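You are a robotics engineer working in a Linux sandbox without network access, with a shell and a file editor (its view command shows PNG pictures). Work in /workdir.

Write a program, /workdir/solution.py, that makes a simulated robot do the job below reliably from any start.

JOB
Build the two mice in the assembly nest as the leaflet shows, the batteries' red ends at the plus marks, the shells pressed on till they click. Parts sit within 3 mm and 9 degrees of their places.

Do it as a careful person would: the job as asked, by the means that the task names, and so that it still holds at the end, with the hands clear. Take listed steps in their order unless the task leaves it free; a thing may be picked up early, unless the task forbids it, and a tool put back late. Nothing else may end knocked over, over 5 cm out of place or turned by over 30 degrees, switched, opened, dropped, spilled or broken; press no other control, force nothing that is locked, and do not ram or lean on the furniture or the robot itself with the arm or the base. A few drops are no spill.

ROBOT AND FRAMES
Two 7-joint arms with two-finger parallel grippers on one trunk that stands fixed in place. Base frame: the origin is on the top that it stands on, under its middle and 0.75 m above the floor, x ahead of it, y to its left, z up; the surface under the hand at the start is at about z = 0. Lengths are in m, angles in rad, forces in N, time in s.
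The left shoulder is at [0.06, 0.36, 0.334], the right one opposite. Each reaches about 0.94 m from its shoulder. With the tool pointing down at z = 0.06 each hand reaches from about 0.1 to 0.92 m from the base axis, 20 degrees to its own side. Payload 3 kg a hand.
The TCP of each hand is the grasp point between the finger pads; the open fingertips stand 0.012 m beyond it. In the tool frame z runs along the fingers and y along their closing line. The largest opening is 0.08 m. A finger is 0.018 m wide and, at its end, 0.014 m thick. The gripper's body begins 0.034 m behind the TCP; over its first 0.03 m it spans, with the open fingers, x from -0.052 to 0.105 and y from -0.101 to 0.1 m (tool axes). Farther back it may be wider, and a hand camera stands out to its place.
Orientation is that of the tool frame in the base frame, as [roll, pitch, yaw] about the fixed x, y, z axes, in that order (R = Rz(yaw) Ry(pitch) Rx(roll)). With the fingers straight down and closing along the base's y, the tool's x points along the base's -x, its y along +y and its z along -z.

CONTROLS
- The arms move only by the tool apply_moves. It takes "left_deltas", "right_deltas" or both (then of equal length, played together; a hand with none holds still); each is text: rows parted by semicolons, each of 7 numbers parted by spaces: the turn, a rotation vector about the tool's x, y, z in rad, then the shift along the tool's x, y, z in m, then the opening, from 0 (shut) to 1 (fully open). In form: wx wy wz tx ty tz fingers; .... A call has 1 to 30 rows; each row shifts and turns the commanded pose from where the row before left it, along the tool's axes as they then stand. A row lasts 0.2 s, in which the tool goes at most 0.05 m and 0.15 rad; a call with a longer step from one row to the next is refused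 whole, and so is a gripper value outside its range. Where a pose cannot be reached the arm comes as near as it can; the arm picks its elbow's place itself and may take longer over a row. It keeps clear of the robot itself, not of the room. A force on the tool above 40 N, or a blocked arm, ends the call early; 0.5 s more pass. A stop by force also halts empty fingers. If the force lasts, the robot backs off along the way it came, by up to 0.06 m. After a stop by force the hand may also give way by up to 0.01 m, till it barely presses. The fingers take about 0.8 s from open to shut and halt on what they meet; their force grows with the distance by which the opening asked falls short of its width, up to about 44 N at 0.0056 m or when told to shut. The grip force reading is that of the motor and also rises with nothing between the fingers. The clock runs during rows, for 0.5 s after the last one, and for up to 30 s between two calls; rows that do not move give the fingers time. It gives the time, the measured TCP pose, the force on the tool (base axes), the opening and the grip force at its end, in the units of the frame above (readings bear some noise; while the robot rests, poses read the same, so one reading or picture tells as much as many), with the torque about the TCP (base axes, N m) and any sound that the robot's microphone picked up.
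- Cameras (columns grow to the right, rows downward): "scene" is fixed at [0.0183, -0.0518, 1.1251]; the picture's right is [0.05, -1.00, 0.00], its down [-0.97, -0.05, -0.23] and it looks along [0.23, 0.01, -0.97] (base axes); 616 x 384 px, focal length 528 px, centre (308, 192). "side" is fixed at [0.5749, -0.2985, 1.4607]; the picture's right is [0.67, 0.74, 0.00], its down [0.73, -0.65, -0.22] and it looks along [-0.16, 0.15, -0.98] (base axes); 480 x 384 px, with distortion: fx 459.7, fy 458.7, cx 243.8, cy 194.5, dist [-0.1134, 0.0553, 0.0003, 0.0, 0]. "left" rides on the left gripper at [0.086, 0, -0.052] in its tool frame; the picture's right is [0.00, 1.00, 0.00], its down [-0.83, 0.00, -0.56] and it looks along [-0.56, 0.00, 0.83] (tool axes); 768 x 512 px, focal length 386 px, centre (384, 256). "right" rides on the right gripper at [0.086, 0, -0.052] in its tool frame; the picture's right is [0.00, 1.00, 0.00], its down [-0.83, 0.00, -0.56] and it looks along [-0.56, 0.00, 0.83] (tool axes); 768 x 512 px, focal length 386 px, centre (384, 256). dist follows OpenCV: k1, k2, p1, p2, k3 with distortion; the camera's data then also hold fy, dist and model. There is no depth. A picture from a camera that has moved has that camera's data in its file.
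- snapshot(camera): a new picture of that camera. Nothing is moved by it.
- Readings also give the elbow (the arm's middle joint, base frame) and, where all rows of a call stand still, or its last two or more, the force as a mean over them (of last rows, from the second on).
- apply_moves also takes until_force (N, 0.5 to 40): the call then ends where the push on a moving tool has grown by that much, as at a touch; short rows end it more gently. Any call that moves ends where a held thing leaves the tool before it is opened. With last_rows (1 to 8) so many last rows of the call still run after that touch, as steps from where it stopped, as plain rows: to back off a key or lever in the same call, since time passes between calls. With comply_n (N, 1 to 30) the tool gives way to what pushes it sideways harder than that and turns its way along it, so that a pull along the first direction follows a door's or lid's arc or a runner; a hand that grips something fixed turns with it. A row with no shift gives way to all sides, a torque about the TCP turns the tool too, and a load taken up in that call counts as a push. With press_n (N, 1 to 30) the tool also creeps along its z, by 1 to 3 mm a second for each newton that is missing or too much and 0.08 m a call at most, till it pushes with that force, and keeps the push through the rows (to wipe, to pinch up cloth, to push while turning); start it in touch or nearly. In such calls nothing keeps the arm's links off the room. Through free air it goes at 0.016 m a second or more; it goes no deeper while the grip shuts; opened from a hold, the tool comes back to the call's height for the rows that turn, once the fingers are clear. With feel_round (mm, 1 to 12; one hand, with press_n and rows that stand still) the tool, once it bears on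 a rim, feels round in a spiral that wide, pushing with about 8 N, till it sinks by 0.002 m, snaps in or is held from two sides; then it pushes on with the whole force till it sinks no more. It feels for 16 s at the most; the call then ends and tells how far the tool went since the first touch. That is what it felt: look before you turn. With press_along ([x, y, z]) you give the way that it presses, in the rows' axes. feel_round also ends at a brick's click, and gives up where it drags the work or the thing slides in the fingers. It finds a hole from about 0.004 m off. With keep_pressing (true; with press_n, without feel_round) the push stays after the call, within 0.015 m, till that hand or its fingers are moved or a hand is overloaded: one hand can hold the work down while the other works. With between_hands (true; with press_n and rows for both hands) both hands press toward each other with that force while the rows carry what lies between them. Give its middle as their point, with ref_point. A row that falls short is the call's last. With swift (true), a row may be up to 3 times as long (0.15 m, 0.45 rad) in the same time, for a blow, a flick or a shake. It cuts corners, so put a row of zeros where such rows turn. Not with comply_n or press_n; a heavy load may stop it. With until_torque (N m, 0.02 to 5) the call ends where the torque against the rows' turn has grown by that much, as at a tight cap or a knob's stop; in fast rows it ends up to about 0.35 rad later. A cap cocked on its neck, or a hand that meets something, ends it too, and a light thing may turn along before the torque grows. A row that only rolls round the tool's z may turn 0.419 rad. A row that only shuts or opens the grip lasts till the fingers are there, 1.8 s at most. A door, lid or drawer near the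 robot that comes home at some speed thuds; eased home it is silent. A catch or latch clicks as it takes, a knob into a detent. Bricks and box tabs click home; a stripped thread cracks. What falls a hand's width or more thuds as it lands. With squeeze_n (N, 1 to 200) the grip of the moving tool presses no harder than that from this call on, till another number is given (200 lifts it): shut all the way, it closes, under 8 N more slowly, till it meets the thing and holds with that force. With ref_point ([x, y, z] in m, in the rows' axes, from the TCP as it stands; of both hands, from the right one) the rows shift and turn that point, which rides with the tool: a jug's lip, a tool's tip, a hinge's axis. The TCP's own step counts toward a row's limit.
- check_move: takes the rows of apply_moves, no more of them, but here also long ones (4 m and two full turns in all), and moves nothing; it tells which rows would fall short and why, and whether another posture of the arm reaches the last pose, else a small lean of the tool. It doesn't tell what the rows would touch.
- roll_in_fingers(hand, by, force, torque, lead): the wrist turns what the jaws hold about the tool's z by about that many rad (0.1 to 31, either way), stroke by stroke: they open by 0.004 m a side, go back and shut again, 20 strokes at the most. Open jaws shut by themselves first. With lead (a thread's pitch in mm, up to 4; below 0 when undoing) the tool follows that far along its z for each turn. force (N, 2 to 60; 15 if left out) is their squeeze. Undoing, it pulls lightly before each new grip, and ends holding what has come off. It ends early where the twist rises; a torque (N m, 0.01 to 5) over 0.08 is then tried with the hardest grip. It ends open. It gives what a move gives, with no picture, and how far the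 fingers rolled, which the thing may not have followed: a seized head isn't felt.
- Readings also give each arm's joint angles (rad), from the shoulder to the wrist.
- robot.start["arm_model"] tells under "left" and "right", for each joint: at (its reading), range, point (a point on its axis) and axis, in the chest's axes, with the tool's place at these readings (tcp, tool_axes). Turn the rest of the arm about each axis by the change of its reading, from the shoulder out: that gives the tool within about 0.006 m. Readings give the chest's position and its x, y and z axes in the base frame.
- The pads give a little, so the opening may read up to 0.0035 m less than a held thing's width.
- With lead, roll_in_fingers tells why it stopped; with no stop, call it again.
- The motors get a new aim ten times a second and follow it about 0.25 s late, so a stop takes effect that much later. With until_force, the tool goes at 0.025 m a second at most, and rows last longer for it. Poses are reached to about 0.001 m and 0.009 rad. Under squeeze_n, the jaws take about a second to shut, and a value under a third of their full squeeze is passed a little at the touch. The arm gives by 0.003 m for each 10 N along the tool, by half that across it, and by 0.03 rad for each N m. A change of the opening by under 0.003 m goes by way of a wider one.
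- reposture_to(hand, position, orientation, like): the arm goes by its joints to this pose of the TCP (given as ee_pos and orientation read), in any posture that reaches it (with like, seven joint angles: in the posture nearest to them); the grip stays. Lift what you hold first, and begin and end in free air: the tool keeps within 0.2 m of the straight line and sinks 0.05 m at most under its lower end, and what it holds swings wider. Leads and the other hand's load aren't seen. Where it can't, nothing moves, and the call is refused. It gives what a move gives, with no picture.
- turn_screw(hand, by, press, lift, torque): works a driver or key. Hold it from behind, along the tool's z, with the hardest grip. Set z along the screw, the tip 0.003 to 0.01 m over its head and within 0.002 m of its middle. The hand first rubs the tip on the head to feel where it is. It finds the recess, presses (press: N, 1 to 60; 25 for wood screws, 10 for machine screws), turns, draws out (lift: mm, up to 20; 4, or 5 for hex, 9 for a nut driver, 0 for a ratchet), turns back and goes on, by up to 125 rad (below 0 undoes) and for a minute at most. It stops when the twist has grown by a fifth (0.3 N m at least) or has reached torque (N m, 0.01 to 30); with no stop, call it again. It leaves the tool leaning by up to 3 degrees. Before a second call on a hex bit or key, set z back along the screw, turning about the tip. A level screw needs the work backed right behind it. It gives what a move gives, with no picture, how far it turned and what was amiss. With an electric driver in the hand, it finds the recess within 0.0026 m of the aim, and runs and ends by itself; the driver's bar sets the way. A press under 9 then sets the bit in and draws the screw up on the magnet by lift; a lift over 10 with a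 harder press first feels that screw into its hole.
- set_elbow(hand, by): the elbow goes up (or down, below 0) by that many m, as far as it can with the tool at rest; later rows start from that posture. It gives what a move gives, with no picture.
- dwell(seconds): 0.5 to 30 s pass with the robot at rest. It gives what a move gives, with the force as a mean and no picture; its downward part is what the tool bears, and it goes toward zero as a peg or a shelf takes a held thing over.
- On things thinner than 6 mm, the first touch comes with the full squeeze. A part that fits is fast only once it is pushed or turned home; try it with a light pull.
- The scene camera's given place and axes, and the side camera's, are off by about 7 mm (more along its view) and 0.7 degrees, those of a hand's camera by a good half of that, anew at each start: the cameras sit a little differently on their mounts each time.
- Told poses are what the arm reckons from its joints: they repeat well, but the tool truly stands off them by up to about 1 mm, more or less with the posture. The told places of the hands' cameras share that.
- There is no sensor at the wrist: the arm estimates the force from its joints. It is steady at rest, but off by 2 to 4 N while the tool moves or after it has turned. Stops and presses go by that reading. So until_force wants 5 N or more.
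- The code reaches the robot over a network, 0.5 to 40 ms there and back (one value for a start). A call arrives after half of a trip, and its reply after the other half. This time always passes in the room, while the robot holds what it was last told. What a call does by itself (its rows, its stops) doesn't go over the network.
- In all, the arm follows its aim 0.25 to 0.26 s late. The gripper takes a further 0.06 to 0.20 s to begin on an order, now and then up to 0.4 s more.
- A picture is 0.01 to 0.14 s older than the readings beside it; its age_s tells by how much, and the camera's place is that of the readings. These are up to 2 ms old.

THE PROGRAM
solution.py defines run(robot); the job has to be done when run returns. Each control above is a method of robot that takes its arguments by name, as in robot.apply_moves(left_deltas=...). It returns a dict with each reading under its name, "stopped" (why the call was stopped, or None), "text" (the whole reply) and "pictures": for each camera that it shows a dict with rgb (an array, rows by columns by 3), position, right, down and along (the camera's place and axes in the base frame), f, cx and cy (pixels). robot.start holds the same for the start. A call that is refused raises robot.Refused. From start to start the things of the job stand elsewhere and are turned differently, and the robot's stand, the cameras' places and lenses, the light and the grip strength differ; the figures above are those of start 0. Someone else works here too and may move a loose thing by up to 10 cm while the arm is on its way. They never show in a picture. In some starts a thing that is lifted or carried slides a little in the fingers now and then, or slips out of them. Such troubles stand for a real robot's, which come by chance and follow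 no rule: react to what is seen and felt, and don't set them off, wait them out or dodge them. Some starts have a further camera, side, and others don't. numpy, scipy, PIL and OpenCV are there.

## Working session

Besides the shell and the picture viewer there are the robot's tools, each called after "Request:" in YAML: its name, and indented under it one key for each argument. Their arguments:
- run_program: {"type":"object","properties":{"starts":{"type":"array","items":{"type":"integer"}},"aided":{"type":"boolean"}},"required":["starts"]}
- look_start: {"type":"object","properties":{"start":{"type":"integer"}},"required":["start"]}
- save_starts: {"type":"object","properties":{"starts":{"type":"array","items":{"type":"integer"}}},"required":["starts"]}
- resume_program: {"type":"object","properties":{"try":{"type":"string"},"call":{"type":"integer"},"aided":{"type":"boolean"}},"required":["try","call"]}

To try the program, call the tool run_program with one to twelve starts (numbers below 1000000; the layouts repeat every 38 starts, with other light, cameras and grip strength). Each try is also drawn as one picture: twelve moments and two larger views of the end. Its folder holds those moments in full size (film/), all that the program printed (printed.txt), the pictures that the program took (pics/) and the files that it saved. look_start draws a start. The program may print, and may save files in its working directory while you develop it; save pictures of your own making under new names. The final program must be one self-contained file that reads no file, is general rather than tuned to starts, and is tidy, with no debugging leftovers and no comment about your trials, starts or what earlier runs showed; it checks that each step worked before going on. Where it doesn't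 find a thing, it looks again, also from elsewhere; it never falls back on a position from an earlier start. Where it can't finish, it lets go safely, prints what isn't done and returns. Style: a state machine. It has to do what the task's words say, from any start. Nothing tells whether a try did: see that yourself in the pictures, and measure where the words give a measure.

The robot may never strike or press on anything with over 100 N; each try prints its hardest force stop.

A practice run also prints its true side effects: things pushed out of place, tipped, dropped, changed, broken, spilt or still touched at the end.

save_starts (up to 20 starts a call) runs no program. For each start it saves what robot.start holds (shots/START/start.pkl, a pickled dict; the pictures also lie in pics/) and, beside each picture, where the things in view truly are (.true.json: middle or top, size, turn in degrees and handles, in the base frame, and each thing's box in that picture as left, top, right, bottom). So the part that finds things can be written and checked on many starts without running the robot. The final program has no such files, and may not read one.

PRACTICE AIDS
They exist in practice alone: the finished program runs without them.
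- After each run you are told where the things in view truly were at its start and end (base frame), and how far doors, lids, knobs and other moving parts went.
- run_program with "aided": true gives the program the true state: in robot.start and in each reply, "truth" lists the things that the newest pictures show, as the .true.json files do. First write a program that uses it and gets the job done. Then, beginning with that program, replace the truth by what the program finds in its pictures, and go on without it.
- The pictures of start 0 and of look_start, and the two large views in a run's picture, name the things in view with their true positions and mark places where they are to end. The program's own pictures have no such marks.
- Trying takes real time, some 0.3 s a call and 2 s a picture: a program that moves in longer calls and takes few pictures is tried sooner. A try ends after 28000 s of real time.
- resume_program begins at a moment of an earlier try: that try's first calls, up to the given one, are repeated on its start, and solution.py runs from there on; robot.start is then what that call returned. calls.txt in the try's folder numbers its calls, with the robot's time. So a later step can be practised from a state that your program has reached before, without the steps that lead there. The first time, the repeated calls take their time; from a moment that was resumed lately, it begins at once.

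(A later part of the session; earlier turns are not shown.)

```bash
cd /workdir/dev; cat src/a_* src/b_* src/c_*
```

```text
import bisect
import copy
import functools
import itertools
from collections import Counter
from dataclasses import dataclass, replace
from enum import Enum, auto

import cv2
import numpy as np
from scipy import ndimage
from scipy.spatial import ConvexHull
from scipy.spatial.transform import Rotation

MM = 1e-3
DEG = np.pi / 180
UP = np.array([0.0, 0.0, 1.0])


# ---------------------------------------------------------------- poses (4 x 4 matrices)

def shift(x=0.0, y=0.0, z=0.0):
    pose = np.eye(4)
    pose[:3, 3] = x, y, z
    return pose


def turn(axis, degrees):
    pose = np.eye(4)
    pose[:3, :3] = Rotation.from_euler(axis, degrees, degrees=True).as_matrix()
    return pose


def pose_of(step):
    """The pose for a shift and a rotation vector (six numbers)."""
    pose = shift(*step[:3])
    pose[:3, :3] = Rotation.from_rotvec(step[3:]).as_matrix()
    return pose


def step_of(pose):
    return np.r_[pose[:3, 3], Rotation.from_matrix(pose[:3, :3]).as_rotvec()]


def inverse(pose):
    return np.linalg.inv(pose)


def apply(pose, points):
    """Points of any shape moved by one pose, or a list of points moved by each of many poses."""
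    if pose.ndim == 2:
        return (points.reshape(-1, 3) @ pose[:3, :3].T + pose[:3, 3]).reshape(points.shape)
    return points @ np.swapaxes(pose[..., :3, :3], -1, -2) + pose[..., None, :3, 3]


def about(point, motion):
    return shift(*point) @ motion @ shift(*-point)


def gap(a, b):
    """Distance and angle between two poses."""
    step = step_of(inverse(a) @ b)
    return np.linalg.norm(step[:3]), np.linalg.norm(step[3:])


def heading(pose):
    return np.arctan2(pose[1, 0], pose[0, 0]) / DEG


def lean(pose):
    return np.arccos(np.clip(pose[2, 2], -1, 1))


def dot(a, b):
    return (a * b).sum(-1)


def unit(vectors):
    return vectors / (np.linalg.norm(vectors, axis=-1, keepdims=True) + 1e-12)


# ---------------------------------------------------------------- meshes (drawn in mm)

PAINTS = {  # colours in proportion to the table's
    "table": (1.0, 1.0, 1.0), "white": (1.55, 1.56, 1.72), "blue": (0.58, 0.92, 1.62),
    "green": (0.32, 0.66, 0.45), "red": (1.6, 0.5, 0.44), "lens": (0.68, 0.3, 0.3),
    "black": (0.42, 0.44, 0.49), "hole": (0.3, 0.31, 0.35), "cream": (1.6, 1.6, 1.55),
    "gold": (1.2, 1.05, 0.72), "steel": (1.35, 1.35, 1.38), "plate": (1.2, 1.25, 1.34),
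    "slate": (0.58, 0.62, 0.72), "tyre": (1.15, 1.17, 1.27), "cell": (0.41, 0.68, 1.44),
    "rubber": (0.7, 0.72, 0.78), "finger": (2.2, 2.3, 2.5), "paper": (1.6, 1.63, 1.7),
}
PAINT_NAMES = list(PAINTS)
PAINT_COLOURS = np.array(list(PAINTS.values()))


def loft(rings, paint, capped=True):
    """A skin over rings of equal length, which run anticlockwise about the way the skin grows.

    A list of paints names one for each band; the caps take the outer two.
    """
    rings = np.array(rings, float)
    count, size = rings.shape[:2]
    paints = [paint] * (count - 1) if isinstance(paint, str) else paint
    faces, colours = [], []
    for band in range(count - 1):
        for i in range(size):
            a, b = band * size + i, band * size + (i + 1) % size
            faces += [(a, b, b + size), (a, b + size, a + size)]
            colours += [paints[band]] * 2
    if capped:
        last = (count - 1) * size
        for i in range(1, size - 1):
            faces += [(0, i + 1, i), (last, last + i, last + i + 1)]
            colours += [paints[0], paints[-1]]
    return [(rings.reshape(-1, 3), np.array(faces), colours)]


def level(outline, z):
    return np.c_[outline, np.full(len(outline), z)]


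def oblong(x, y, length, width):
    return np.array([(-1, -1), (1, -1), (1, 1), (-1, 1)]) * (length / 2, width / 2) + (x, y)


def circle(x, y, radius, sides=16):
    angles = np.arange(sides) * 2 * np.pi / sides
    return np.c_[x + radius * np.cos(angles), y + radius * np.sin(angles)]


def prism(outline, bottom, top, paint):
    return loft([level(outline, bottom), level(outline, top)], paint)


def box(x, y, length, width, bottom, top, paint):
    return prism(oblong(x, y, length, width), bottom, top, paint)


def lathe(x, y, profile, paint, sides=16):
    """A body of revolution about an upright axis, from (radius, height) pairs."""
    return loft([level(circle(x, y, radius, sides), z) for radius, z in profile], paint)


def moved(solids, pose):
    return [(apply(pose, points), faces, paints) for points, faces, paints in solids]


class Mesh:
    """Painted triangles (in m) and the edges between them."""

    def __init__(self, solids):
        self.drawing = solids
        starts = np.cumsum([0] + [len(points) for points, _, _ in solids])
        self.points = np.vstack([points for points, _, _ in solids]) * MM
        self.faces = np.vstack([faces + start for (_, faces, _), start in zip(solids, starts)])
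        self.paint = np.array([PAINT_NAMES.index(name) for _, _, paints in solids for name in paints])
        a, b, c = self.points[self.faces.T]
        self.normals = unit(np.cross(b - a, c - a) * 1e6)
        sides = np.sort(self.faces[:, [0, 1, 1, 2, 2, 0]].reshape(-1, 2), axis=1)
        self.edges, first, which = np.unique(sides, axis=0, return_index=True, return_inverse=True)
        second = first.copy()
        second[which.ravel()] = np.arange(len(sides))
        self.flanks = one, other = np.array([first, second]) // 3
        bend = (self.normals[one] * self.normals[other]).sum(1)
        self.crease = (one == other) | (self.paint[one] != self.paint[other]) | (bend < 0.8)
        self.low, self.high = self.points.min(0), self.points.max(0)
        self.centre = (self.low + self.high) / 2
        self.radius = np.linalg.norm(self.high - self.low) / 2
        self.solids = np.split(self.points, starts[1:-1])

    def hulls(self):
        """The planes that bound each solid."""
        return [np.unique(ConvexHull(points).equations.round(6), axis=0) for points in self.solids]

    def joined(self, other, pose):
        return Mesh(self.drawing + moved(other.drawing, shift(*pose[:3, 3] / MM) @ shift(*-pose[:3, 3]) @ pose))


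@dataclass(eq=False)
class Thing:
    mesh: Mesh
    pose: np.ndarray
    kind: object = None
    score: float = 0.0      # how well the pictures last showed it

    @property
    def centre(self):
        return apply(self.pose, self.mesh.centre)

    @property
    def points(self):
        return apply(self.pose, self.mesh.points)
# ---------------------------------------------------------------- the things of the job
# Each is drawn standing on z = 0 (round ones about their middle), with x toward the mouse's wheel end.

LENGTH, BREADTH, TAPER = 53.15, 28.65, 0.041    # the half sizes of a mouse's outline, and how it narrows


def mouse_outline(inset):
    angles = (np.arange(48) + 0.5) * np.pi / 24
    ring = np.c_[np.cos(angles), np.sin(angles)]
    ring /= (np.abs(ring) ** 3).sum(1, keepdims=True) ** (1 / 3)
    return ring * (LENGTH - inset, BREADTH - inset) * np.c_[np.ones(48), 1 - TAPER * ring[:, 0]]


def fork(x, y, bottom, notch, paint):
    solids = box(x, y, 10, 3.4, bottom, notch, paint)
    for side in (-1, 1):
        solids += loft([level(oblong(x + side * (10 - wide) / 2, y, wide, 3.4), notch + up)
                        for wide, up in ((3.25, 0), (3.25, 2), (1.5, 4))], paint)
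    return solids


def base_mesh(paint):
    solids = loft([level(mouse_outline(inset), z) for inset, z in ((1.4, 0), (0, 5.7), (0.1, 6), (3, 6), (3, 8))], paint)
    solids += loft([level(oblong(-35, 0, *size), z) for size, z in (
        ((10.9, 18.4), 8), ((10.9, 18.4), 15), ((5.15, 12.65), 15), ((5.15, 12.65), 8.1))], [paint, paint, "hole"])
    solids += box(31.4, 0, 2.9, 23.8, 8, 10.3, paint) + lathe(8, 0, [(4, 8), (4, 9.15)], "lens")
    solids += box(-14, 9.05, 2.1, 4.8, 8, 8.1, "hole")
    for side in (-1, 1):
        solids += lathe(6, side * 11.5, [(3.5, 8), (3.5, 10.5), (1.6, 10.5), (1.6, 13.9), (0.6, 16)], paint, 10)
        solids += box(-16, side * 23.85, 6, 0.6, 8, 16.2, paint)
        for end in (-1, 1):
            solids += loft([level(oblong(-16 + end * (7.1 + cut), side * 16.5, 2.9 - 2 * cut, 3), z)
                            for cut, z in ((0, 8), (0, 12.4), (0.85, 14.4))], paint)
    return Mesh(solids)


def board_mesh():
    solids = box(0, 0, 40.8, 35.7, 0, 1.4, "green") + box(-12, 0, 10.8, 9.9, 1.4, 4.2, "black")
    for side in (-1, 1):
        solids += box(12.9, side * 14.45, 12.5, 5.6, 1.4, 7.6, "black")
        solids += box(15.2, side * 14.45, 1.6, 2.9, 7.6, 8.8, "cream")
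        solids += fork(7.95, side * 5.6, 1.4, 13, "cream")
        for pad in range(3):
            solids += box(-5.75 + 4 * pad, side * 12.6, 1.65, 3.3, 1.4, 2.2, "gold")
    return Mesh(solids)


def wheel_mesh():
    solids = lathe(0, 0, [(9, -3.4), (10.7, -2.3), (10.7, 2.3), (9, 3.4)], "tyre", 24)
    for ends in ((-8.55, -3.4), (3.4, 8.55)):
        solids += lathe(0, 0, [(1.6, z) for z in ends], "cream", 10)
    return Mesh(moved(solids, turn("x", 90)))


def battery_mesh():
    """Its red end points along -y."""
    profile = [(4.7, -21.85), (5.12, -21.1), (5.12, 9.3), (5.12, 20.7), (4.7, 21.4), (1.7, 21.4), (1.7, 22.4)]
    return Mesh(moved(lathe(0, 0, profile, ["plate", "cell", "red", "plate", "plate", "plate"], 20), turn("x", 90)))


def receiver_mesh():
    def ring(inset, z):
        x, y = 3.76 - inset, 7.8 - inset
        half = np.array([(x, 0.7 - y), (x, y - 0.7), (x - 0.7, y), (0.7 - x, y)])
        return level(np.vstack([half, -half]), z)
    cap = loft([ring(0.5, 11.4), ring(0, 12), ring(0, 17.6), ring(0.5, 18.2)], "black")
    return Mesh(cap + box(0, 0, 4.4, 11.9, 0, 11.4, "steel"))


def shell_mesh(paint, end):
    """The button shell (end 1) or the battery cover (end -1), drawn about the middle of the whole mouse."""
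    def height(x, y):
        u = x / LENGTH
        out = (abs(u) ** 3 + np.abs(y / BREADTH / (1 - TAPER * u)) ** 3) ** (1 / 3)
        return 7 + (23.4 - 2.35 * u - 4.9 * u * u) * np.maximum(1 - out ** 2.29, 0) ** 0.369

    def half_width(x):
        return BREADTH * (1 - TAPER * x / LENGTH) * (1 - abs(x / LENGTH) ** 3) ** (1 / 3)

    def flank(x, slot):
        """One side of a cross-section, from the rim up to a slot of this half width."""
        y = slot + (half_width(x) - slot) * np.array([1, 1, 0.993, 0.972, 0.935, 0.88, 0.8, 0.69, 0.55, 0.38, 0.2, 0])
        return np.c_[np.full(len(y), x), y, np.r_[0, 7, height(x, y[2:])]]

    def wall(sections):
        rings = [np.vstack([section, section[::-1] * (0.97, 0.945, 0.947)]) for section in sections]
        return loft([(rings[0] + rings[0][::-1]) / 2] + rings, paint, capped=False)

    if end < 0:
        flanks = [flank(-x, 0) for x in (0.3, 8, 16, 23, 29, 35, 40, 44.2, 47.3, 49.7, 51.5, 52.5, 53, LENGTH - 1e-9)]
        return Mesh(wall([np.vstack([side * (1, -1, 1), side[-2::-1]]) for side in flanks]))
    places = (1.7, 9, 16.1, 18.2, 25, 31.5, 38.3, 40.4, 44.2, 47.3, 49.7, 51.5, 52.5, 53.08)
    flanks = [flank(x, 4.47 if 18 < x < 39 else 0.55) for x in places]
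    return Mesh(wall(flanks) + wall([side[::-1] * (1, -1, 1) for side in flanks]) + box(4.2, 0, 5, 19.5, 26.5, 28.5, paint))


def nest_mesh():
    solids = loft([level(oblong(0, 0, 159.8 - cut, 229.6 - cut), z) for cut, z in ((0, 0), (0, 7), (2, 8))], "plate")
    for y in (-55, 55):
        solids += box(0, y, 91.8, 31.7, 8, 19.6, "black")
        for x, out in itertools.product((45.8, -45.6), (-1, 1)):
            solids += lathe(x, y + out * (25 if x > 0 else 26.5), [(3.9, 8), (3.9, 24.6), (1.8, 27.8)], "cream", 10)
    return Mesh(solids)


def holder_mesh():
    return Mesh(box(0, 0, 80, 170, 0, 11.8, "slate") + fork(0, 5.3, 11.8, 24.1, "hole") + fork(0, -5.3, 11.8, 24.1, "hole"))


def leaflet_mesh():
    """A card that leans away from the robot, on a prop."""
    top = level(oblong(38, 0, 1, 420), 265)
    return Mesh(loft([level(oblong(-96, 0, 1, 420), 0), top], "paper")
                + loft([level(oblong(1, 0, 191, 420), 0), top + (1.5, 0, 0)], "table"))


def plinth_mesh():
    def outline(side, rear):
        return np.vstack([np.roll(circle(0, 0, 72), 2, axis=0)[:5], [(5, side), (-rear, 0.7 * side), (-rear, -0.7 * side), (5, -side)]])
    return Mesh(prism(outline(98, 155), 0, 18, "white") + prism(outline(74, 135), 0, 100, "white")
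                + lathe(0, 0, [(70, 100), (60, 150), (60, 330)], "white", 12))


def berth_mesh():
    """The space round a plinth that the robot won't let a hand into."""
    outline = np.vstack([np.roll(circle(0, 0, 100, 32), 8, axis=0)[:17], [(-165, 90), (-165, -90)]])
    return Mesh(loft([level(outline * 0.88, 0), level(outline, 30), level(outline, 330)], "white"))


def post_mesh():
    return Mesh(lathe(0, 0, [(56, 0), (56, 75)], "black", 12) + box(-25, 0, 200, 62, 70, 108, "black")
                + lathe(0, 0, [(26, 100), (26, 400)], "black", 8) + lathe(0, 0, [(26, 400), (26, 1200)], "black", 8))


PAD_EDGE = np.array([(-8.65, -5.35), (-8.55, 8.5), (-7.75, 10.6), (-5, 12), (5, 12), (7.75, 10.6), (8.55, 8.5), (8.65, -5.35)])


@functools.lru_cache(maxsize=64)
def fingers_mesh(opening):
    """Both fingers in the tool's frame, for an opening in mm."""
    finger = loft([np.c_[PAD_EDGE[:, 0], np.full(8, y), PAD_EDGE[:, 1]] for y in (-0.1, 9.45, 14.35)], ["rubber", "finger"])
    finger += loft([level(oblong(0, y, wide, 7.7), z)
                    for y, wide, z in ((21.05, 21.1, -45), (21.05, 21.1, -22.35), (12, 17.2, -5.35))], "finger")
    finger = moved(finger, shift(y=opening / 2))
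    return Mesh(finger + moved(finger, turn("z", 180)))
# ---------------------------------------------------------------- pictures and model fitting

TONES = np.array([(0.3, 0.59, 0.11), (-0.36, -0.7, 1.06), (0.9, -0.76, -0.14)], np.float32)  # brightness, two hues
SHADOW = 0.78   # the table's brightness close to a thing
GLOSS = 0.8     # how much of its hue a surface loses when seen at a grazing angle
UNSURE = 0.3    # a step in tone smaller than this may show either way round
HALO = 0.4      # by so many pixels blur and shadows may swell or shrink an outline
FAINT = 0.16    # the least step in tone that makes an edge
BEARINGS = np.array([turn("z", angle)[:2, 0] for angle in range(0, 180, 18)])


def tone(rgb):
    """Brightness and hue, each in units of its usual scatter."""
    tones = rgb @ TONES.T
    light, hue = tones[..., :1], tones[..., 1:]
    hue = hue / (np.hypot(hue[..., :1], hue[..., 1:]) + 0.5 * (light + 0.2))
    return np.concatenate([np.log(light + 0.1) / 0.3, hue / 0.17], axis=-1)


class View:
    """A white-balanced picture, the pose of its camera, and the fingers that stand in it."""

    def __init__(self, rgb, lens, pose, fingers):
        self.rgb, self.pose, self.fingers = rgb, pose, fingers
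        self.focal, self.middle = lens[0], np.array(lens[1:]) - 0.5
        self._evidence = {}

    def evidence(self, paint):
        """For each pixel, the chance that it shows this paint rather than a clearly different one."""
        if paint not in self._evidence:
            tones = tone(PAINT_COLOURS)
            rivals = [0] + [k for k in map(PAINT_NAMES.index, ("black", "white", "blue")) if np.linalg.norm(tones[k] - tones[paint]) > 1.3]
            self._evidence[paint] = self._nearness(paint) / (sum(map(self._nearness, [paint] + rivals)) + 0.03)
        return self._evidence[paint]

    def _tones(self):
        return cv2.split(tone(self.rgb))

    def _nearness(self, paint):
        spread = 1 + sum((plane - float(value)) ** 2 for plane, value in zip(self._tones, tone(PAINT_COLOURS[paint]))) / 4
        return 1 / (spread * spread * spread)

    def grain(self):
        """For each of the BEARINGS and each pixel, how much plainer an edge close by runs across that bearing than across the others."""
        planes = 0
        for plane, blur in zip(self._tones, (0.8, 1.3)):
            sharp = cv2.GaussianBlur(plane, (0, 0), blur) - cv2.GaussianBlur(plane, (0, 0), 3 * blur)
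            right, down = cv2.Sobel(sharp, -1, 1, 0), cv2.Sobel(sharp, -1, 0, 1)
            steepness = right ** 2 + down ** 2 + 1e-9
            plain = steepness / (steepness + 20 * np.median(steepness))
            planes = np.maximum(planes, [plain * ((right * x + down * y) ** 2 / steepness) ** 6 for x, y in BEARINGS.tolist()])
        planes = np.array([cv2.dilate(plane, np.ones((3, 3))) for plane in planes])
        return planes - planes.mean(0)

    def covered(self, scene):
        """The pixels that these meshes cover, and the picture's border."""
        mask = np.pad(np.zeros(np.array(self.rgb.shape[:2]) - 2, np.uint8), 1, constant_values=1)
        for mesh, pose in scene:
            for points in mesh.solids:
                local = apply(inverse(self.pose) @ pose, points)
                if local[:, 2].max() > 0.02:
                    local[:, 2] = np.maximum(local[:, 2], 0.02)
                    cv2.fillConvexPoly(mask, cv2.convexHull(self.pixels(local).round().astype(np.int32)), 1)
        return cv2.dilate(mask, np.ones((3, 3))) > 0

    def pixels(self, local):
        return self.middle + self.focal * local[..., :2] / np.maximum(local[..., 2:], 1e-3)

    def project(self, points):
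        return self.pixels(apply(inverse(self.pose), points))

    def inside(self, pixels, border=3):
        limit = np.array(self.rgb.shape[1::-1]) - 1 - border
        return ((pixels > border) & (pixels < limit)).all(-1)

    def rays(self, pixels):
        return np.c_[(pixels - self.middle) / self.focal, np.ones(len(pixels))]

    def on_level(self, pixels, z):
        """Where the rays through these pixels meet the level z."""
        rays = self.rays(pixels) @ self.pose[:3, :3].T
        return self.pose[:3, 3] + rays * (z - self.pose[2, 3]) / np.minimum(rays[:, 2:], -1e-3)

    def cast(self, pixels, scene):
        """Depth, shaded colour, paint and scene index of what each pixel should show (index -1: the table)."""
        count = len(pixels)
        depth, owner = np.full(count, np.inf), np.full(count, -1)
        colour, paint = np.full((count, 3), SHADOW), np.zeros(count, int)
        u, v = pixels.astype(np.float32).T
        rays = self.rays(pixels)
        for index, (mesh, pose) in enumerate(scene):
            relative = inverse(self.pose) @ pose
            local = apply(relative, mesh.points)
            normals = mesh.normals @ relative[:3, :3].T
            offset = (normals * local[mesh.faces[:, 0]]).sum(1)
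            corners = self.pixels(local)[mesh.faces]
            low, high = corners.min(1).astype(np.float32), corners.max(1).astype(np.float32)
            faces = np.flatnonzero((offset < 0) & (local[mesh.faces, 2].min(1) > 0.01)
                                   & (high > pixels.min(0, initial=1e9)).all(1) & (low < pixels.max(0, initial=-1e9)).all(1))
            if not len(faces):
                continue
            low, high = low[faces], high[faces]
            near = np.flatnonzero(((pixels > low.min(0)) & (pixels < high.max(0))).all(1))
            nu, nv = u[near, None], v[near, None]
            ray, face = np.nonzero((nu >= low[:, 0]) & (nu <= high[:, 0]) & (nv >= low[:, 1]) & (nv <= high[:, 1]))
            ray, face = near[ray], faces[face]
            spokes = corners[face] - pixels[ray, None]
            ahead = np.roll(spokes, -1, axis=1)
            hit = (spokes[..., 0] * ahead[..., 1] <= spokes[..., 1] * ahead[..., 0]).all(1)
            ray, face = ray[hit], face[hit]
            z = offset[face] / np.minimum((normals[face] * rays[ray]).sum(1), -1e-9)
            order = np.argsort(-z)
            order = order[z[order] < depth[ray[order]]]
            ray, face = ray[order], face[order]
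            depth[ray], owner[ray], paint[ray] = z[order], index, mesh.paint[face]
            shaded = PAINT_COLOURS[mesh.paint[face]] * (0.66 + 0.34 * mesh.normals[face] @ pose[2, :3])[:, None]
            sheen = GLOSS * (1 + dot(normals[face], unit(rays[ray])))[:, None] ** 3     # at a grazing angle it mirrors the table
            colour[ray] = shaded + sheen * (shaded.mean(1, keepdims=True) - shaded)
        return depth, colour, paint, owner


def sample(image, pixels):
    """Bilinear samples at an array of pixels of any shape."""
    flat = pixels.reshape(-1, 2).astype(np.float32)
    grid = np.pad(flat, ((0, 512 - len(flat) % 512), (0, 0))).reshape(-1, 512, 2)
    values = cv2.remap(image, grid, None, cv2.INTER_LINEAR, borderMode=cv2.BORDER_REPLICATE)
    return values.reshape(-1, *image.shape[2:])[:len(flat)].reshape(pixels.shape[:-1] + image.shape[2:])


def contrast(a, b):
    """The step in brightness and hue from colour a to colour b, in proportion to their brightness."""
    return (b - a) @ TONES.T / ((a + b) @ TONES[:1].T / 2 + 0.2)


class Edges:
    """Points on a mesh's visible edges, and how well the picture shows each edge at offsets across it."""

    def __init__(self, view, mesh, pose, others, reach):
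        relative = inverse(view.pose) @ pose
        local = apply(relative, mesh.points)
        facing = dot(mesh.normals @ relative[:3, :3].T, local[mesh.faces[:, 0]]) < 0
        one, other = facing[mesh.flanks]
        edges = mesh.edges[((one != other) | (mesh.crease & one)) & (local[mesh.edges, 2].min(1) > 0.01)]
        span = np.diff(view.pixels(local)[edges], axis=1)[:, 0]
        length = np.linalg.norm(span, axis=1)
        ends = np.cumsum(length)
        spacing = max(1.5, length.sum() / 900)
        along = np.arange(spacing / 2, length.sum(), spacing)
        which = np.searchsorted(ends, along)
        share = 1 - (ends[which] - along) / length[which]
        spots = (local[edges[which]] * np.c_[1 - share, share][..., None]).sum(1)
        inside = view.inside(view.pixels(spots))
        spots, across = spots[inside], unit(span[which[inside]][:, ::-1] * (1, -1))
        keep, step, doubt, outward = self._expect(view, spots, across, [(mesh, pose)] + others)
        spots, across, step, self.outward = spots[keep], across[keep], step[keep], outward[keep]
        self.pixels, self.points, self.across = view.pixels(spots), apply(view.pose, spots), across
        self.worth = np.minimum(np.linalg.norm(step, axis=1), 0.5) * spacing
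        flat = across * view.focal / spots[:, 2:]
        self.slopes = np.c_[flat, -dot(flat, spots[:, :2]) / spots[:, 2]] @ view.pose[:3, :3].T  # pixels across per metre
        self.offsets, self.strength = self._scan(view, across, step, doubt[keep], reach)

    @staticmethod
    def _expect(view, spots, across, scene):
        """Which spots are in sight, the step in tone across each, and how much a reversed step should count, and the way out of the mesh."""
        probes = view.pixels(spots) + np.array([0, -0.9, 0.9])[:, None, None] * across
        depth, colour, paint, owner = (values.reshape(3, len(spots), *values.shape[1:])
                                       for values in view.cast(probes.reshape(-1, 2), scene))
        step, doubt = contrast(colour[1], colour[2]), np.where(paint[1] == paint[2], 0.6, 0.15)
        doubt[np.linalg.norm(step, axis=1) < UNSURE] = 0.8
        faint = np.linalg.norm(step, axis=1) < FAINT
        step[faint], doubt[faint] = (FAINT, 0, 0), 1
        outline = (owner[1] != owner[2]) | (np.abs(np.minimum(depth[1], 9) - np.minimum(depth[2], 9)) > 3 * MM)
        own = (owner[1:] == 0) & (paint[1:] > 0)
        return (depth[0] > spots[:, 2] - 0.4 * MM) & own.any(0) & (outline | ~faint), step, doubt, 1.0 * own[0] - own[1]

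    def _scan(self, view, across, step, doubt, reach):
        """Cameras blur hue more than brightness, so steps in hue are taken over a longer stretch."""
        offsets = np.arange(-reach - 3, reach + 3.1, 0.5)
        lines = self.pixels[:, None] + offsets[:, None] * across[:, None]
        sideways = 0.7 * across[:, None, ::-1] * (1, -1)
        profile = (sample(view.rgb, lines + sideways) + sample(view.rgb, lines - sideways)) / 2 @ TONES.T
        at = {k: profile[:, 5 + k:len(offsets) - 5 + k] for k in range(-5, 6)}
        seen = (at[5] + at[3] - at[-3] - at[-5]) * 0.55
        seen[..., 0] = (at[2] + at[1] - at[-1] - at[-2])[..., 0] * 0.6
        score = dot(seen, unit(step)[:, None])
        trust = np.where(score > 0, 1, doubt[:, None]) * np.abs(score / (np.linalg.norm(seen, axis=-1) + 1e-6)) ** 3
        before, here, after = np.abs([score[:, :-2], score[:, 1:-1], score[:, 2:]])
        peak = (here > before) & (here >= after)
        size = here / (at[0][:, 1:-1, 0] + 0.2) / (0.45 * np.linalg.norm(step, axis=1)[:, None])
        return (offsets[6:-6] + peak * 0.25 * (before - after) / np.minimum(before + after - 2 * here, -1e-9),
                peak * trust[:, 1:-1] * np.minimum(size, 1) ** 2)


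def nearest_edges(offsets, strength, moved_by, width):
    """For edge points moved by so many pixels: the way to the best edge in the picture, and its weight."""
    errors = offsets - moved_by[:, None]
    weights = strength / (1 + (errors / width) ** 2) ** 2
    best = np.arange(len(errors)), weights.argmax(1)
    return errors[best], weights[best]


def best_step(rows, strength, worth, stiffness, drift, reach):
    """The step that lays most edge points on edges, out of many random ones; rows turn a step into pixels."""
    width = max(reach / 5, 0.8)
    shifts = np.arange(-int(4 * width), int(4 * width) + 1)
    soft = ndimage.grey_dilation(np.log(strength + 1e-6), structure=-np.log(1 + (shifts[None] / 2 / width) ** 2), mode="nearest")
    soft = np.pad(np.exp(soft) * worth[:, None] * width / 8, ((0, 0), (1, 1))).astype(np.float32)
    scatter = np.linalg.cholesky(np.linalg.inv(np.diag(stiffness) + rows.T @ rows / len(rows) / (reach / 2.5) ** 2)).T
    random, best = np.random.default_rng(0), np.zeros((1, 7))
    for scale in (1, 0.5, 0.3, 0.15):
        steps = np.vstack([best, random.choice(best, 40 * reach) + scale * random.normal(size=(40 * reach, 7)) @ scatter])
        cells = np.clip((steps @ rows.T + reach) * 2 + 1.5, 0, soft.shape[1] - 1).astype(int)
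        gain = soft[np.arange(len(rows)), cells].sum(1) - (steps + drift) ** 2 @ stiffness / 2
        best = steps[np.argsort(-gain)[:10]]
    return best[0]


def fit(mesh, pose, views, others, slack, reaches=(8, 3, 2), axes=np.eye(3), home=None):
    """Move a mesh until its edges lie on those in the views; gives its pose and the share of its edges that show.

    slack holds the expected errors of home (the given pose by default): three shifts in mm and three turns
    in degrees about the mesh's middle, along the axes. Each round looks so many pixels to either side.
    """
    home = pose if home is None else home
    stiffness = 1 / np.r_[np.array(slack) * np.repeat([MM, DEG], 3), HALO] ** 2
    for reach in reaches:
        found = [Edges(view, mesh, pose, others + view.fingers, reach) for view in views]
        points, slopes, outward, worth, offsets, strength = (np.concatenate([getattr(edges, name) for edges in found]) for name in (
            "points", "slopes", "outward", "worth", "offsets", "strength"))
        if len(points) < 10:
            return pose, 0.0
        centre = apply(pose, mesh.centre)
        rows = np.c_[slopes @ axes, np.cross(points - centre, slopes) @ axes, outward]
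        drift = np.r_[(centre - apply(home, mesh.centre)) @ axes, step_of(pose @ inverse(home))[3:] @ axes, 0]
        step = best_step(rows, strength, worth, stiffness, drift, reach) if reach > 2 else np.zeros(7)
        for width in np.array([2, 1.4, 1, 1]) * max(reach / 5, 0.8):
            errors, weights = nearest_edges(offsets, strength, rows @ step, width)
            weights *= worth / 4 / width
            normal = np.diag(stiffness) + rows.T @ (rows * weights[:, None])
            step = step + np.linalg.solve(normal, rows.T @ (weights * errors) - stiffness * (drift + step))
        pose = about(centre, pose_of((step[:6].reshape(2, 3) @ axes.T).ravel())) @ pose
    return pose, nearest_edges(offsets, strength, rows @ step, 2.0)[1] @ worth / worth.sum()
```

```bash
cd /workdir/dev; cat src/d_* src/e_* src/f_*
```

```text
# ---------------------------------------------------------------- arms

DOWN = np.diag([-1.0, 1.0, -1.0, 1.0])      # the tool pointing down, its camera toward -x
TIP = 12 * MM                               # how far the fingertips stand beyond the TCP
OPEN = 0.08
JOINT_WEIGHTS = np.array([1, 1, 1, 1, 0.7, 0.7, 0.4])
SWIVELS = np.array([0] + [side * angle for angle in (0.1, 0.25, 0.45, 0.7, 0.95, 1.2, 1.5, 1.8, 2.1, 2.4) for side in (-1, 1)])

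HAND_BALLS = np.array(  # x, y, z, radius in the tool's frame
    [(0, y, z, 0.028) for y in (-0.078, -0.04, 0, 0.04, 0.078) for z in (-0.058, -0.088)]
    + [(x, y, z, radius) for x, z, radius in ((0.085, -0.066, 0.02), (-0.042, -0.0545, 0.012)) for y in (-0.01, 0.01)]
    + [(0.055, 0, -0.082, 0.016), (-0.03, 0, -0.072, 0.024)]
    + [(x, y, -0.125, 0.035) for x, y in ((0, -0.07), (0, 0.07), (0.045, -0.045), (0.045, 0.045))]
    + [(0, 0, z, 0.05) for z in (-0.135, -0.19, -0.245)])


def angle_about(axis, start, end):
    """The turn about an axis that brings one vector toward another."""
    return np.arctan2(np.cross(start, end) @ axis, dot(start, end) - (start @ axis) * (end @ axis))


def two_turns(outer, inner, start, end, branch):
    """The turns about two square axes that bring one vector onto another (NaN if none do)."""
    along_outer, along_inner = (end @ outer)[..., None], (start @ inner)[..., None]
    rest = dot(start, start)[..., None] - along_outer ** 2 - along_inner ** 2
    rest = np.sqrt(np.where(rest > -1e-3, np.abs(rest), np.nan))
    between = along_outer * outer + along_inner * inner + branch * rest * np.cross(outer, inner)
    return angle_about(outer, between, end), angle_about(inner, start, between)


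class Arm:
    """One arm's kinematics, its shape as balls, and what was last read of it."""

    def __init__(self, name, model, chest):
        self.name = name
        self.zero, self.limits = np.array(model["at"]), np.array(model["range"])
        self.anchors = apply(chest, np.array(model["point"]))
        self.axes = unit(np.array(model["axis"]) @ chest[:3, :3].T)
        self.cross = np.cross(np.eye(3), self.axes[:, None])
        tool = shift(*model["tcp"])
        tool[:3, :3] = Rotation.from_matrix(np.transpose(model["tool_axes"])).as_matrix()
        self.tool_at_zero = chest @ tool
        self.shoulder = self.anchors[0]
        self._shape()
        self.pose = self.before = self.aim = self.joints = self.width = self.force = None
        self.opening = OPEN
        self.mount = self.tint = None       # the camera's pose on the hand, and its colour cast
        self.sighted = False                # whether the mount has been measured
        self.load = self.grip = None        # the thing held, and its pose in the tool's frame
        joints, strain = self.postures(shift(0.4, self.shoulder[1], 0.6) @ DOWN)
        self.rest = joints[strain.argmin()]  # where it waits while the other arm works

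    def _shape(self):
        shoulder, _, upper, elbow, wrist = self.anchors[:5]
        fore = wrist - self.axes[4] * (self.axes[4] @ (wrist - elbow))
        balls = [(0, shoulder * (1, 1, share), radius) for share, radius in ((0.1, 0.08), (0.35, 0.065), (0.6, 0.07))]
        balls += [(1, shoulder + side * self.axes[1], 0.065) for side in (-0.062, 0, 0.062)]
        balls += [(1, shoulder + share * (upper - shoulder), 0.068) for share in (0.35, 0.6, 0.8)]
        balls += [(3, elbow + side * self.axes[3], 0.065) for side in (-0.05, 0.05)]
        balls += [(3, fore + share * (wrist - fore), 0.064) for share in (0.1, 0.35)]
        balls += [(4, fore + share * (wrist - fore) + side * self.axes[5], radius) for share, side, radius in (
            (0.55, 0.045, 0.052), (0.78, 0.08, 0.045), (1, 0.07, 0.055), (1, 0, 0.056))]
        balls += [(6, apply(self.tool_at_zero, ball[:3]), ball[3]) for ball in HAND_BALLS]
        self.ball_links, self.ball_centres, self.radii = map(np.array, zip(*balls))

    def spin(self, joint, change):
        """The motion that a change of one joint's angle gives to the rest of the arm."""
        change, cross = change[..., None, None], self.cross[joint]
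        motion = np.zeros(change.shape[:-2] + (4, 4)) + np.eye(4)
        motion[..., :3, :3] += np.sin(change) * cross + (1 - np.cos(change)) * (cross @ cross)
        motion[..., :3, 3] = self.anchors[joint] - motion[..., :3, :3] @ self.anchors[joint]
        return motion

    def links(self, joints):
        spins = (self.spin(joint, change) for joint, change in enumerate(np.moveaxis(joints - self.zero, -1, 0)))
        return np.stack(list(itertools.accumulate(spins, np.matmul)), axis=-3)

    def tool(self, joints):
        return self.links(joints)[..., 6, :, :] @ self.tool_at_zero

    def levelled(self, joints, heights, ups):
        """Joint angles near the given ones that hold the tool at these heights, with these directions of it pointing up."""
        for _ in range(4):
            links = self.links(joints)
            tool = links[..., 6, :, :] @ self.tool_at_zero
            axes, anchors, up = ((poses[..., :3, :3] @ vectors[..., None])[..., 0]
                                 for poses, vectors in ((links, self.axes), (links, self.anchors), (tool, ups)))
            rising = np.cross(axes, tool[..., None, :3, 3] - anchors - links[..., :3, 3])[..., 2]
            slopes = np.stack([3 * rising, axes[..., 0], axes[..., 1]], axis=-2)
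            errors = np.stack([3 * (heights - tool[..., 2, 3]), up[..., 1], -up[..., 0]], axis=-1)
            joints = self.within_limits(joints + (np.linalg.pinv(slopes, 0.05) @ errors[..., None])[..., 0])
        return joints

    def within_limits(self, joints):
        return np.clip(joints, self.limits[:, 0] + 0.07, self.limits[:, 1] - 0.07)

    def balls(self, joints):
        links = self.links(joints)[..., self.ball_links, :, :]
        return (links[..., :3, :3] @ self.ball_centres[..., None])[..., 0] + links[..., :3, 3]

    def spare(self, joints):
        """How far each joint is from its nearer limit."""
        return np.minimum(joints - self.limits[:, 0], self.limits[:, 1] - joints)

    def postures(self, poses):
        """Joint angles that reach each pose, one set for each swivel and fold of the wrist, and their strain.

        The strain is infinite where the angles don't exist or come too near a limit.
        """
        shoulder, elbow, wrist = self.anchors[[0, 3, 4]]
        whole = (poses @ inverse(self.tool_at_zero))[..., None, :, :]
        toward = (shoulder - whole[..., :3, 3])[..., None, :] @ whole[..., :3, :3] - self.anchors[6]
        roll = np.tile(SWIVELS, 2) - angle_about(self.axes[6], wrist - self.anchors[6], toward[..., 0, :])
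        whole = whole @ self.spin(6, -roll)
        seen = ((shoulder - whole[..., :3, 3])[..., None, :] @ whole[..., :3, :3])[..., 0, :] - wrist
        upper, lower = shoulder - elbow, wrist - elbow
        cosine = (upper @ upper + lower @ lower - dot(seen, seen)) / 2 / np.linalg.norm(upper) / np.linalg.norm(lower)
        folded = angle_about(self.axes[3], lower, upper)
        bend = folded - np.sign(folded) * np.arccos(np.where(np.abs(cosine) < 1, cosine, np.nan))
        unbent = self.spin(3, -bend)
        unbent = unbent[..., :3, :3] @ shoulder + unbent[..., :3, 3] - wrist
        twist, nod = two_turns(*self.axes[4:6], unit(seen), unit(unbent), np.repeat([1, -1], len(SWIVELS))[:, None])
        rest = (whole @ self.spin(5, -nod) @ self.spin(4, -twist) @ self.spin(3, -bend))[..., :3, :3]
        options, middle = [], self.limits.mean(1)
        for branch in (1, -1):
            pan, tilt = two_turns(*self.axes[:2], self.axes[2], rest @ self.axes[2], branch)
            left_over = (self.spin(1, -tilt) @ self.spin(0, -pan))[..., :3, :3] @ rest
            swing = angle_about(self.axes[2], self.axes[3], left_over @ self.axes[3])
            joints = self.zero + np.stack([pan, tilt, swing, bend, twist, nod, roll], axis=-1)
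            options.append((joints - middle + np.pi) % (2 * np.pi) - np.pi + middle)
        joints = np.array(options)
        spare = self.spare(joints)
        strain = (0.25 * np.abs(joints[..., 2]) + 0.6 * np.abs(joints[..., 4]) + 0.5 * np.abs(np.tile(SWIVELS, 2))
                  + 6 * np.maximum(0.2 - spare, 0).sum(-1) + 2 * np.maximum(1.0 - joints[..., 3], 0))
        strain = np.where(spare.min(-1) > 0.06, strain, np.inf)
        return np.where((strain[0] <= strain[1])[..., None], *joints), strain.min(0)
# ---------------------------------------------------------------- free space and ways through it

BENCH_DEPTH = 0.715     # the wall stands this far ahead
HEADROOM = 0.06         # all that lies on the bench, and the finished mice, stay below this
MARGIN = 0.025          # the room that a travelling arm keeps, where it can
SHY_OF_OTHER, SHY_OF_SELF = 0.022, 0.011    # the robot stops an arm this far from the other one, and from itself

SLAB = Mesh(box(0, 0, 4000, 4000, -2000, 0, "table"))
TABLE = Thing(SLAB, shift())


def clearance(points, radii, things, margin=MARGIN):
    """The least distance of each set of balls from the things, if it is under the margin."""
    room = np.full(points.shape[:-1], np.inf)
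    for thing in things:
        local = apply(inverse(thing.pose), points)
        near = np.maximum(thing.mesh.low - local, local - thing.mesh.high).max(-1) - radii < margin
        if near.any():
            spots = local[near]
            outside = np.min([(spots @ planes[:, :3].T + planes[:, 3]).max(-1) for planes in thing.mesh.hulls], axis=0)
            room[near] = np.minimum(room[near], outside)
    return np.minimum((room - radii).min(-1), margin)


def ball_gap(centres, radii, other_centres, other_radii):
    squares = (dot(centres, centres)[..., None] + dot(other_centres, other_centres)[..., None, :]
               - 2 * centres @ np.swapaxes(other_centres, -1, -2))
    return (np.sqrt(np.abs(squares)) - radii[:, None] - other_radii).min((-1, -2))


def corners(mesh):
    return np.array(list(itertools.product(*zip(mesh.low, mesh.high))))


class Space:
    """The walls, the post and whatever else stands tall, and ways for an arm between them."""

    def __init__(self, arms):
        self.arms = arms
        self.side_wall = Thing(SLAB, shift(y=-0.6) @ turn("x", -90))
        self.berths = [Thing(berth_mesh(), shift(*arm.shoulder[:2])) for arm in arms]
        self.stands = [Thing(post_mesh(), shift())] + [Thing(plinth_mesh(), shift(*arm.shoulder[:2])) for arm in arms]
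        self.fixed = [Thing(SLAB, shift(x=BENCH_DEPTH) @ turn("y", -90)), self.side_wall] + self.stands
        self.tall = [Thing(Mesh(box(600, 0, 300, 3000, 0, 270, "paper")), shift())]
        self.random = np.random.default_rng(1)

    def lay_out(self, nest, leaflet):
        """The bench ends to the right of this station, and another station begins to its left."""
        y = nest.pose[1, 3]
        self.side_wall.pose[1, 3] = y - 0.68
        self.tall = [leaflet, Thing(Mesh(box(800, 500, 1000, 1000, 0, 270, "paper")), shift(y=y + 0.6))]

    def other(self, arm):
        return self.arms[arm.name == "left"]

    def body_room(self, arm, joints, things, beside):
        """The room round an arm's links and hand, with the other arm at the joint angles beside."""
        other = self.other(arm)
        balls, radii, links = arm.balls(joints).astype(np.float32), arm.radii.astype(np.float32), arm.ball_links
        outer, far, root = links > 1, links > 3, links <= 1
        return np.minimum.reduce([
            clearance(balls[..., outer, :], radii[outer], self.fixed + self.tall + things),
            clearance(balls[..., far, :], radii[far], self.berths),
            ball_gap(balls, radii, other.balls(beside).astype(np.float32), other.radii.astype(np.float32)) - SHY_OF_OTHER,
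            ball_gap(balls[..., far, :], radii[far], balls[..., root, :], radii[root]) - SHY_OF_SELF])

    def travel_room(self, arm, joints, beside):
        """The room round an arm, its fingers and its load, which all keep above the things on the bench."""
        points = corners(fingers_mesh(round(arm.width / MM)))
        if arm.load:
            points = np.vstack([points, apply(arm.grip, corners(arm.load.mesh))])
        points, floor = apply(arm.tool(joints), points), [Thing(SLAB, shift(z=HEADROOM - 0.01))]
        return np.minimum.reduce([self.body_room(arm, joints, floor, beside), clearance(points, 0, floor),
                                  clearance(points, 0.01, self.fixed + self.tall + self.berths)])

    def _rate(self, arm, ways, beside):
        """The cost of ways in joint space, and by how much each falls short of the room that it should keep."""
        path = np.maximum(1 - np.abs(np.linspace(0, 3, 55)[:, None] - np.arange(4)), 0) @ ways
        room = self.travel_room(arm, path, beside)
        gone = np.cumsum(np.linalg.norm(np.diff(path, axis=1, prepend=path[:, :1]) * JOINT_WEIGHTS, axis=-1), axis=1)
        wanted = np.minimum(room[:, :1] + 0.03 * gone, room[:, -1:] + 0.03 * (gone[:, -1:] - gone))
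        short = np.maximum(np.minimum(wanted, 0.7 * MARGIN) - 0.003 - room, 0).sum(1)
        places = arm.tool(path)[..., :3, 3]
        straying = 4 * np.linalg.norm(np.diff(places, axis=1), axis=-1).sum(1) + 10 * places[..., 2].max(1)
        return gone[:, -1] + bool(arm.load) * straying + 30 * short + 100 * (short > 0), short

    def route(self, arm, goal, beside):
        """The corners of a clear way in joint space to the goal, or None. A load is carried low and level."""
        straight = np.linspace(arm.joints, goal, 4)
        ups, heights = np.hsplit(np.linspace(*arm.tool(straight[[0, 3]])[:, 2], 4)[1:3], [3])
        ways, trials, clear = straight[None], np.tile(straight, (4 * bool(arm.load), 1, 1)), 0
        for attempt in range(24):
            if arm.load:
                lifts = np.linspace(0.005, 0.03 + 0.0005 * attempt ** 2, len(trials))[:, None]
                trials[:, 1:3] = arm.levelled(trials[:, 1:3], heights[:, 0] + lifts, unit(ups))
            ways = np.concatenate([ways, trials])
            costs, short = self._rate(arm, ways, beside)
            costs[0] -= 0.2 * (attempt == 0)
            ways, clear = ways[np.argsort(costs)[:5]], clear + (short[costs.argmin()] == 0)
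            if clear > (3 if arm.load and attempt else 0):
                break
            trials = self.random.choice(ways, 40)
            trials[:, 1:3] = arm.within_limits(trials[:, 1:3] + (0.15, 0.4, 0.07, 0.7)[attempt % 4] * self.random.normal(size=(40, 2, 7)))
        if not clear:
            return None
        return straight[-1:] if np.array_equal(ways[0], straight) else ways[0, 1:]
# ---------------------------------------------------------------- the robot's controls

class Setback(Exception):
    """Something didn't go as planned."""


class Rig:
    """The robot, with its readings kept in the arms."""

    def __init__(self, robot):
        self.robot = robot
        start = robot.start
        chest = shift(*start["chest position"])
        chest[:3, :3] = np.transpose(start["chest axes"])
        self.arms = [Arm(name, start["arm_model"][name], chest) for name in ("left", "right")]
        self.space = Space(self.arms)
        self.sounds = []
        self.read(start)
        for arm in self.arms:
            arm.aim = arm.pose
            arm.mount = inverse(arm.pose) @ camera_pose(start["pictures"][arm.name])

    def read(self, reply):
        for arm in self.arms:
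            arm.before, arm.pose = arm.pose, shift(*reply[arm.name + "_ee_pos"])
            arm.pose[:3, :3] = Rotation.from_euler("xyz", reply[arm.name + "_orientation"]).as_matrix()
            arm.joints = np.array(reply[arm.name + "_joint angles"])
            arm.width, arm.force = reply[arm.name + "_width"], np.array(reply[arm.name + "_force"])
        self.stop = reply.get("stopped")
        self.sounds += [reply["heard"]] if reply.get("heard") else []
        return not self.stop

    def play(self, arm, way, **options):
        """Aim at these poses, one a row; true if nothing stopped the arm."""
        for first in range(0, len(way), 30):
            poses = [arm.aim] + way[first:first + 30]
            steps = [step_of(inverse(a) @ b) for a, b in zip(poses, poses[1:])]
            rows = [" ".join(f"{value:.7f}" for value in (*step[3:], *step[:3], arm.opening / OPEN)) for step in steps]
            if not self.read(self.robot.apply_moves(**{arm.name + "_deltas": "; ".join(rows)}, **options)):
                on_line = "on the row's line" in self.stop
                arm.aim = nearest_on(poses, arm.pose) if on_line else arm.pose
                return False
            arm.aim = arm.pose if "press_n" in options else poses[-1]
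            distance, angle = gap(arm.aim, arm.pose)
            if distance > 0.015 or angle > 5 * DEG:
                self.stop, arm.aim = "it fell short", arm.pose
                return False
        return True

    def slide(self, arm, *poses, pace=0.02, rest=2, **options):
        """Go straight through these poses, at a pace in m a row."""
        way = []
        for here, pose in zip((arm.aim, *poses), poses):
            whole = step_of(inverse(here) @ pose)
            count = int(max(np.linalg.norm(whole[:3]) / pace, np.linalg.norm(whole[3:]) / 0.12)) + 1
            way += [here @ pose_of(whole * (k + 1) / count) for k in range(count)]
        return self.play(arm, way + way[-1:] * rest, **options)

    def move(self, arm, pose, **options):
        """A straight move that nothing should stop."""
        if not self.slide(arm, pose, **options):
            raise Setback(f"the {arm.name} arm was stopped: {self.stop}")

    def jaws(self, arm, opening, squeeze=200):
        arm.opening = float(np.clip(opening, 0, OPEN))
        if abs(arm.width - arm.opening) > 0.001:
            self.play(arm, [arm.aim] * 3, squeeze_n=squeeze)

    def swing(self, arm, joints, pose=None):
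        """Go by the joints to a posture, along a clear way and in hops too short to stray from it."""
        way = self.space.route(arm, joints, self.space.other(arm).joints)
        if way is None:
            raise Setback(f"the {arm.name} arm has no clear way")
        hops = []
        for here, corner in zip([arm.joints, *way], way):
            count = int(np.abs((corner - here) * JOINT_WEIGHTS).max() / 0.7) + 1
            hops += list(np.linspace(here, corner, count + 1)[1:])
        for hop in hops:
            aim = pose if pose is not None and hop is hops[-1] else arm.tool(hop)
            angles = Rotation.from_matrix(aim[:3, :3]).as_euler("xyz")
            try:
                arrived = self.read(self.robot.reposture_to(hand=arm.name, position=aim[:3, 3].tolist(),
                                                            orientation=angles.tolist(), like=hop.tolist()))
                arm.aim = aim if arrived else arm.pose
            except self.robot.Refused:      # rows may go nearer to the other arm
                arrived = self.slide(arm, *arm.tool(np.linspace(arm.joints, hop, 8)[1:-1]), aim, pace=0.03)
            if not arrived:
                raise Setback(f"the {arm.name} arm was stopped: {self.stop}")
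            if arm.load and arm.width < 0.002:
                raise Setback(f"the {arm.load.kind.name} has left the fingers")

    def ways_to(self, arm, poses, costs):
        """The cost, joint angles and pose of the free postures that reach any of the poses, best first."""
        joints, strain = arm.postures(np.array(poses))
        which, kind = np.nonzero(np.isfinite(strain))
        joints = joints[which, kind]
        room = self.space.travel_room(arm, joints, self.space.other(arm).rest)
        cost = (strain + np.reshape(costs, (-1, 1)))[which, kind] + 40 * (MARGIN - room) + 0.15 * np.abs(joints - arm.joints) @ JOINT_WEIGHTS
        return [(cost[k], joints[k], poses[which[k]]) for k in np.argsort(cost) if room[k] > 0.003]

    def park(self, arm):
        if np.abs(arm.joints - arm.rest).max() > 0.2:
            self.swing(arm, arm.rest)

    def picture(self, arm):
        picture = self.robot.snapshot(camera=arm.name)["pictures"][arm.name]
        rgb = picture["rgb"].astype(np.float32)
        if arm.tint is None:
            arm.tint = unit(np.median(rgb[200:].reshape(-1, 3), axis=0)) * 3 ** 0.5
        rgb /= (arm.tint * np.median(rgb[200::4, ::4])).astype(np.float32)
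        return rgb, (picture["f"], picture["cx"], picture["cy"])

    def look(self, arm):
        rgb, lens = self.picture(arm)
        if not arm.sighted:
            self.sight(arm, rgb, lens)
        return View(rgb, lens, arm.pose @ arm.mount, [(fingers_mesh(round(arm.width / MM, 1)), arm.pose)])

    @staticmethod
    def sight(arm, rgb, lens):
        """Correct the camera's place on the hand from where it sees the open fingers."""
        views, mesh, slack = [View(rgb, lens, DOWN @ arm.mount, [])], fingers_mesh(round(arm.width / MM)), (4, 4, 4, 0.4, 0.4, 0.4)
        fits = []
        for offset in sorted(itertools.product((0, -0.006, 0.006), repeat=3), key=np.linalg.norm):
            seed = DOWN @ arm.mount @ shift(*offset) @ inverse(arm.mount)
            fits.append(fit(mesh, seed, views, [], slack, (24, 8, 3), home=DOWN))
            if sum(score > 0.5 for _, score in fits) == 2:
                break
        pose, score = fit(mesh, max(fits, key=lambda found: found[1])[0], views, [], slack, (3, 2, 2), home=DOWN)
        if score > 0.45:
            arm.mount, arm.sighted = inverse(pose) @ DOWN @ arm.mount, True


def camera_pose(picture):
    pose = shift(*picture["position"])
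    pose[:3, :3] = Rotation.from_matrix(np.transpose([picture[key] for key in ("right", "down", "along")])).as_matrix()
    return pose


def nearest_on(way, pose):
    """The pose along a way that lies nearest to a given one."""
    along = [a @ pose_of(share * step_of(inverse(a) @ b)) for a, b in zip(way, way[1:]) for share in np.linspace(0, 1, 21)]
    return min(along, key=lambda other: np.linalg.norm(other[:3, 3] - pose[:3, 3]))
```

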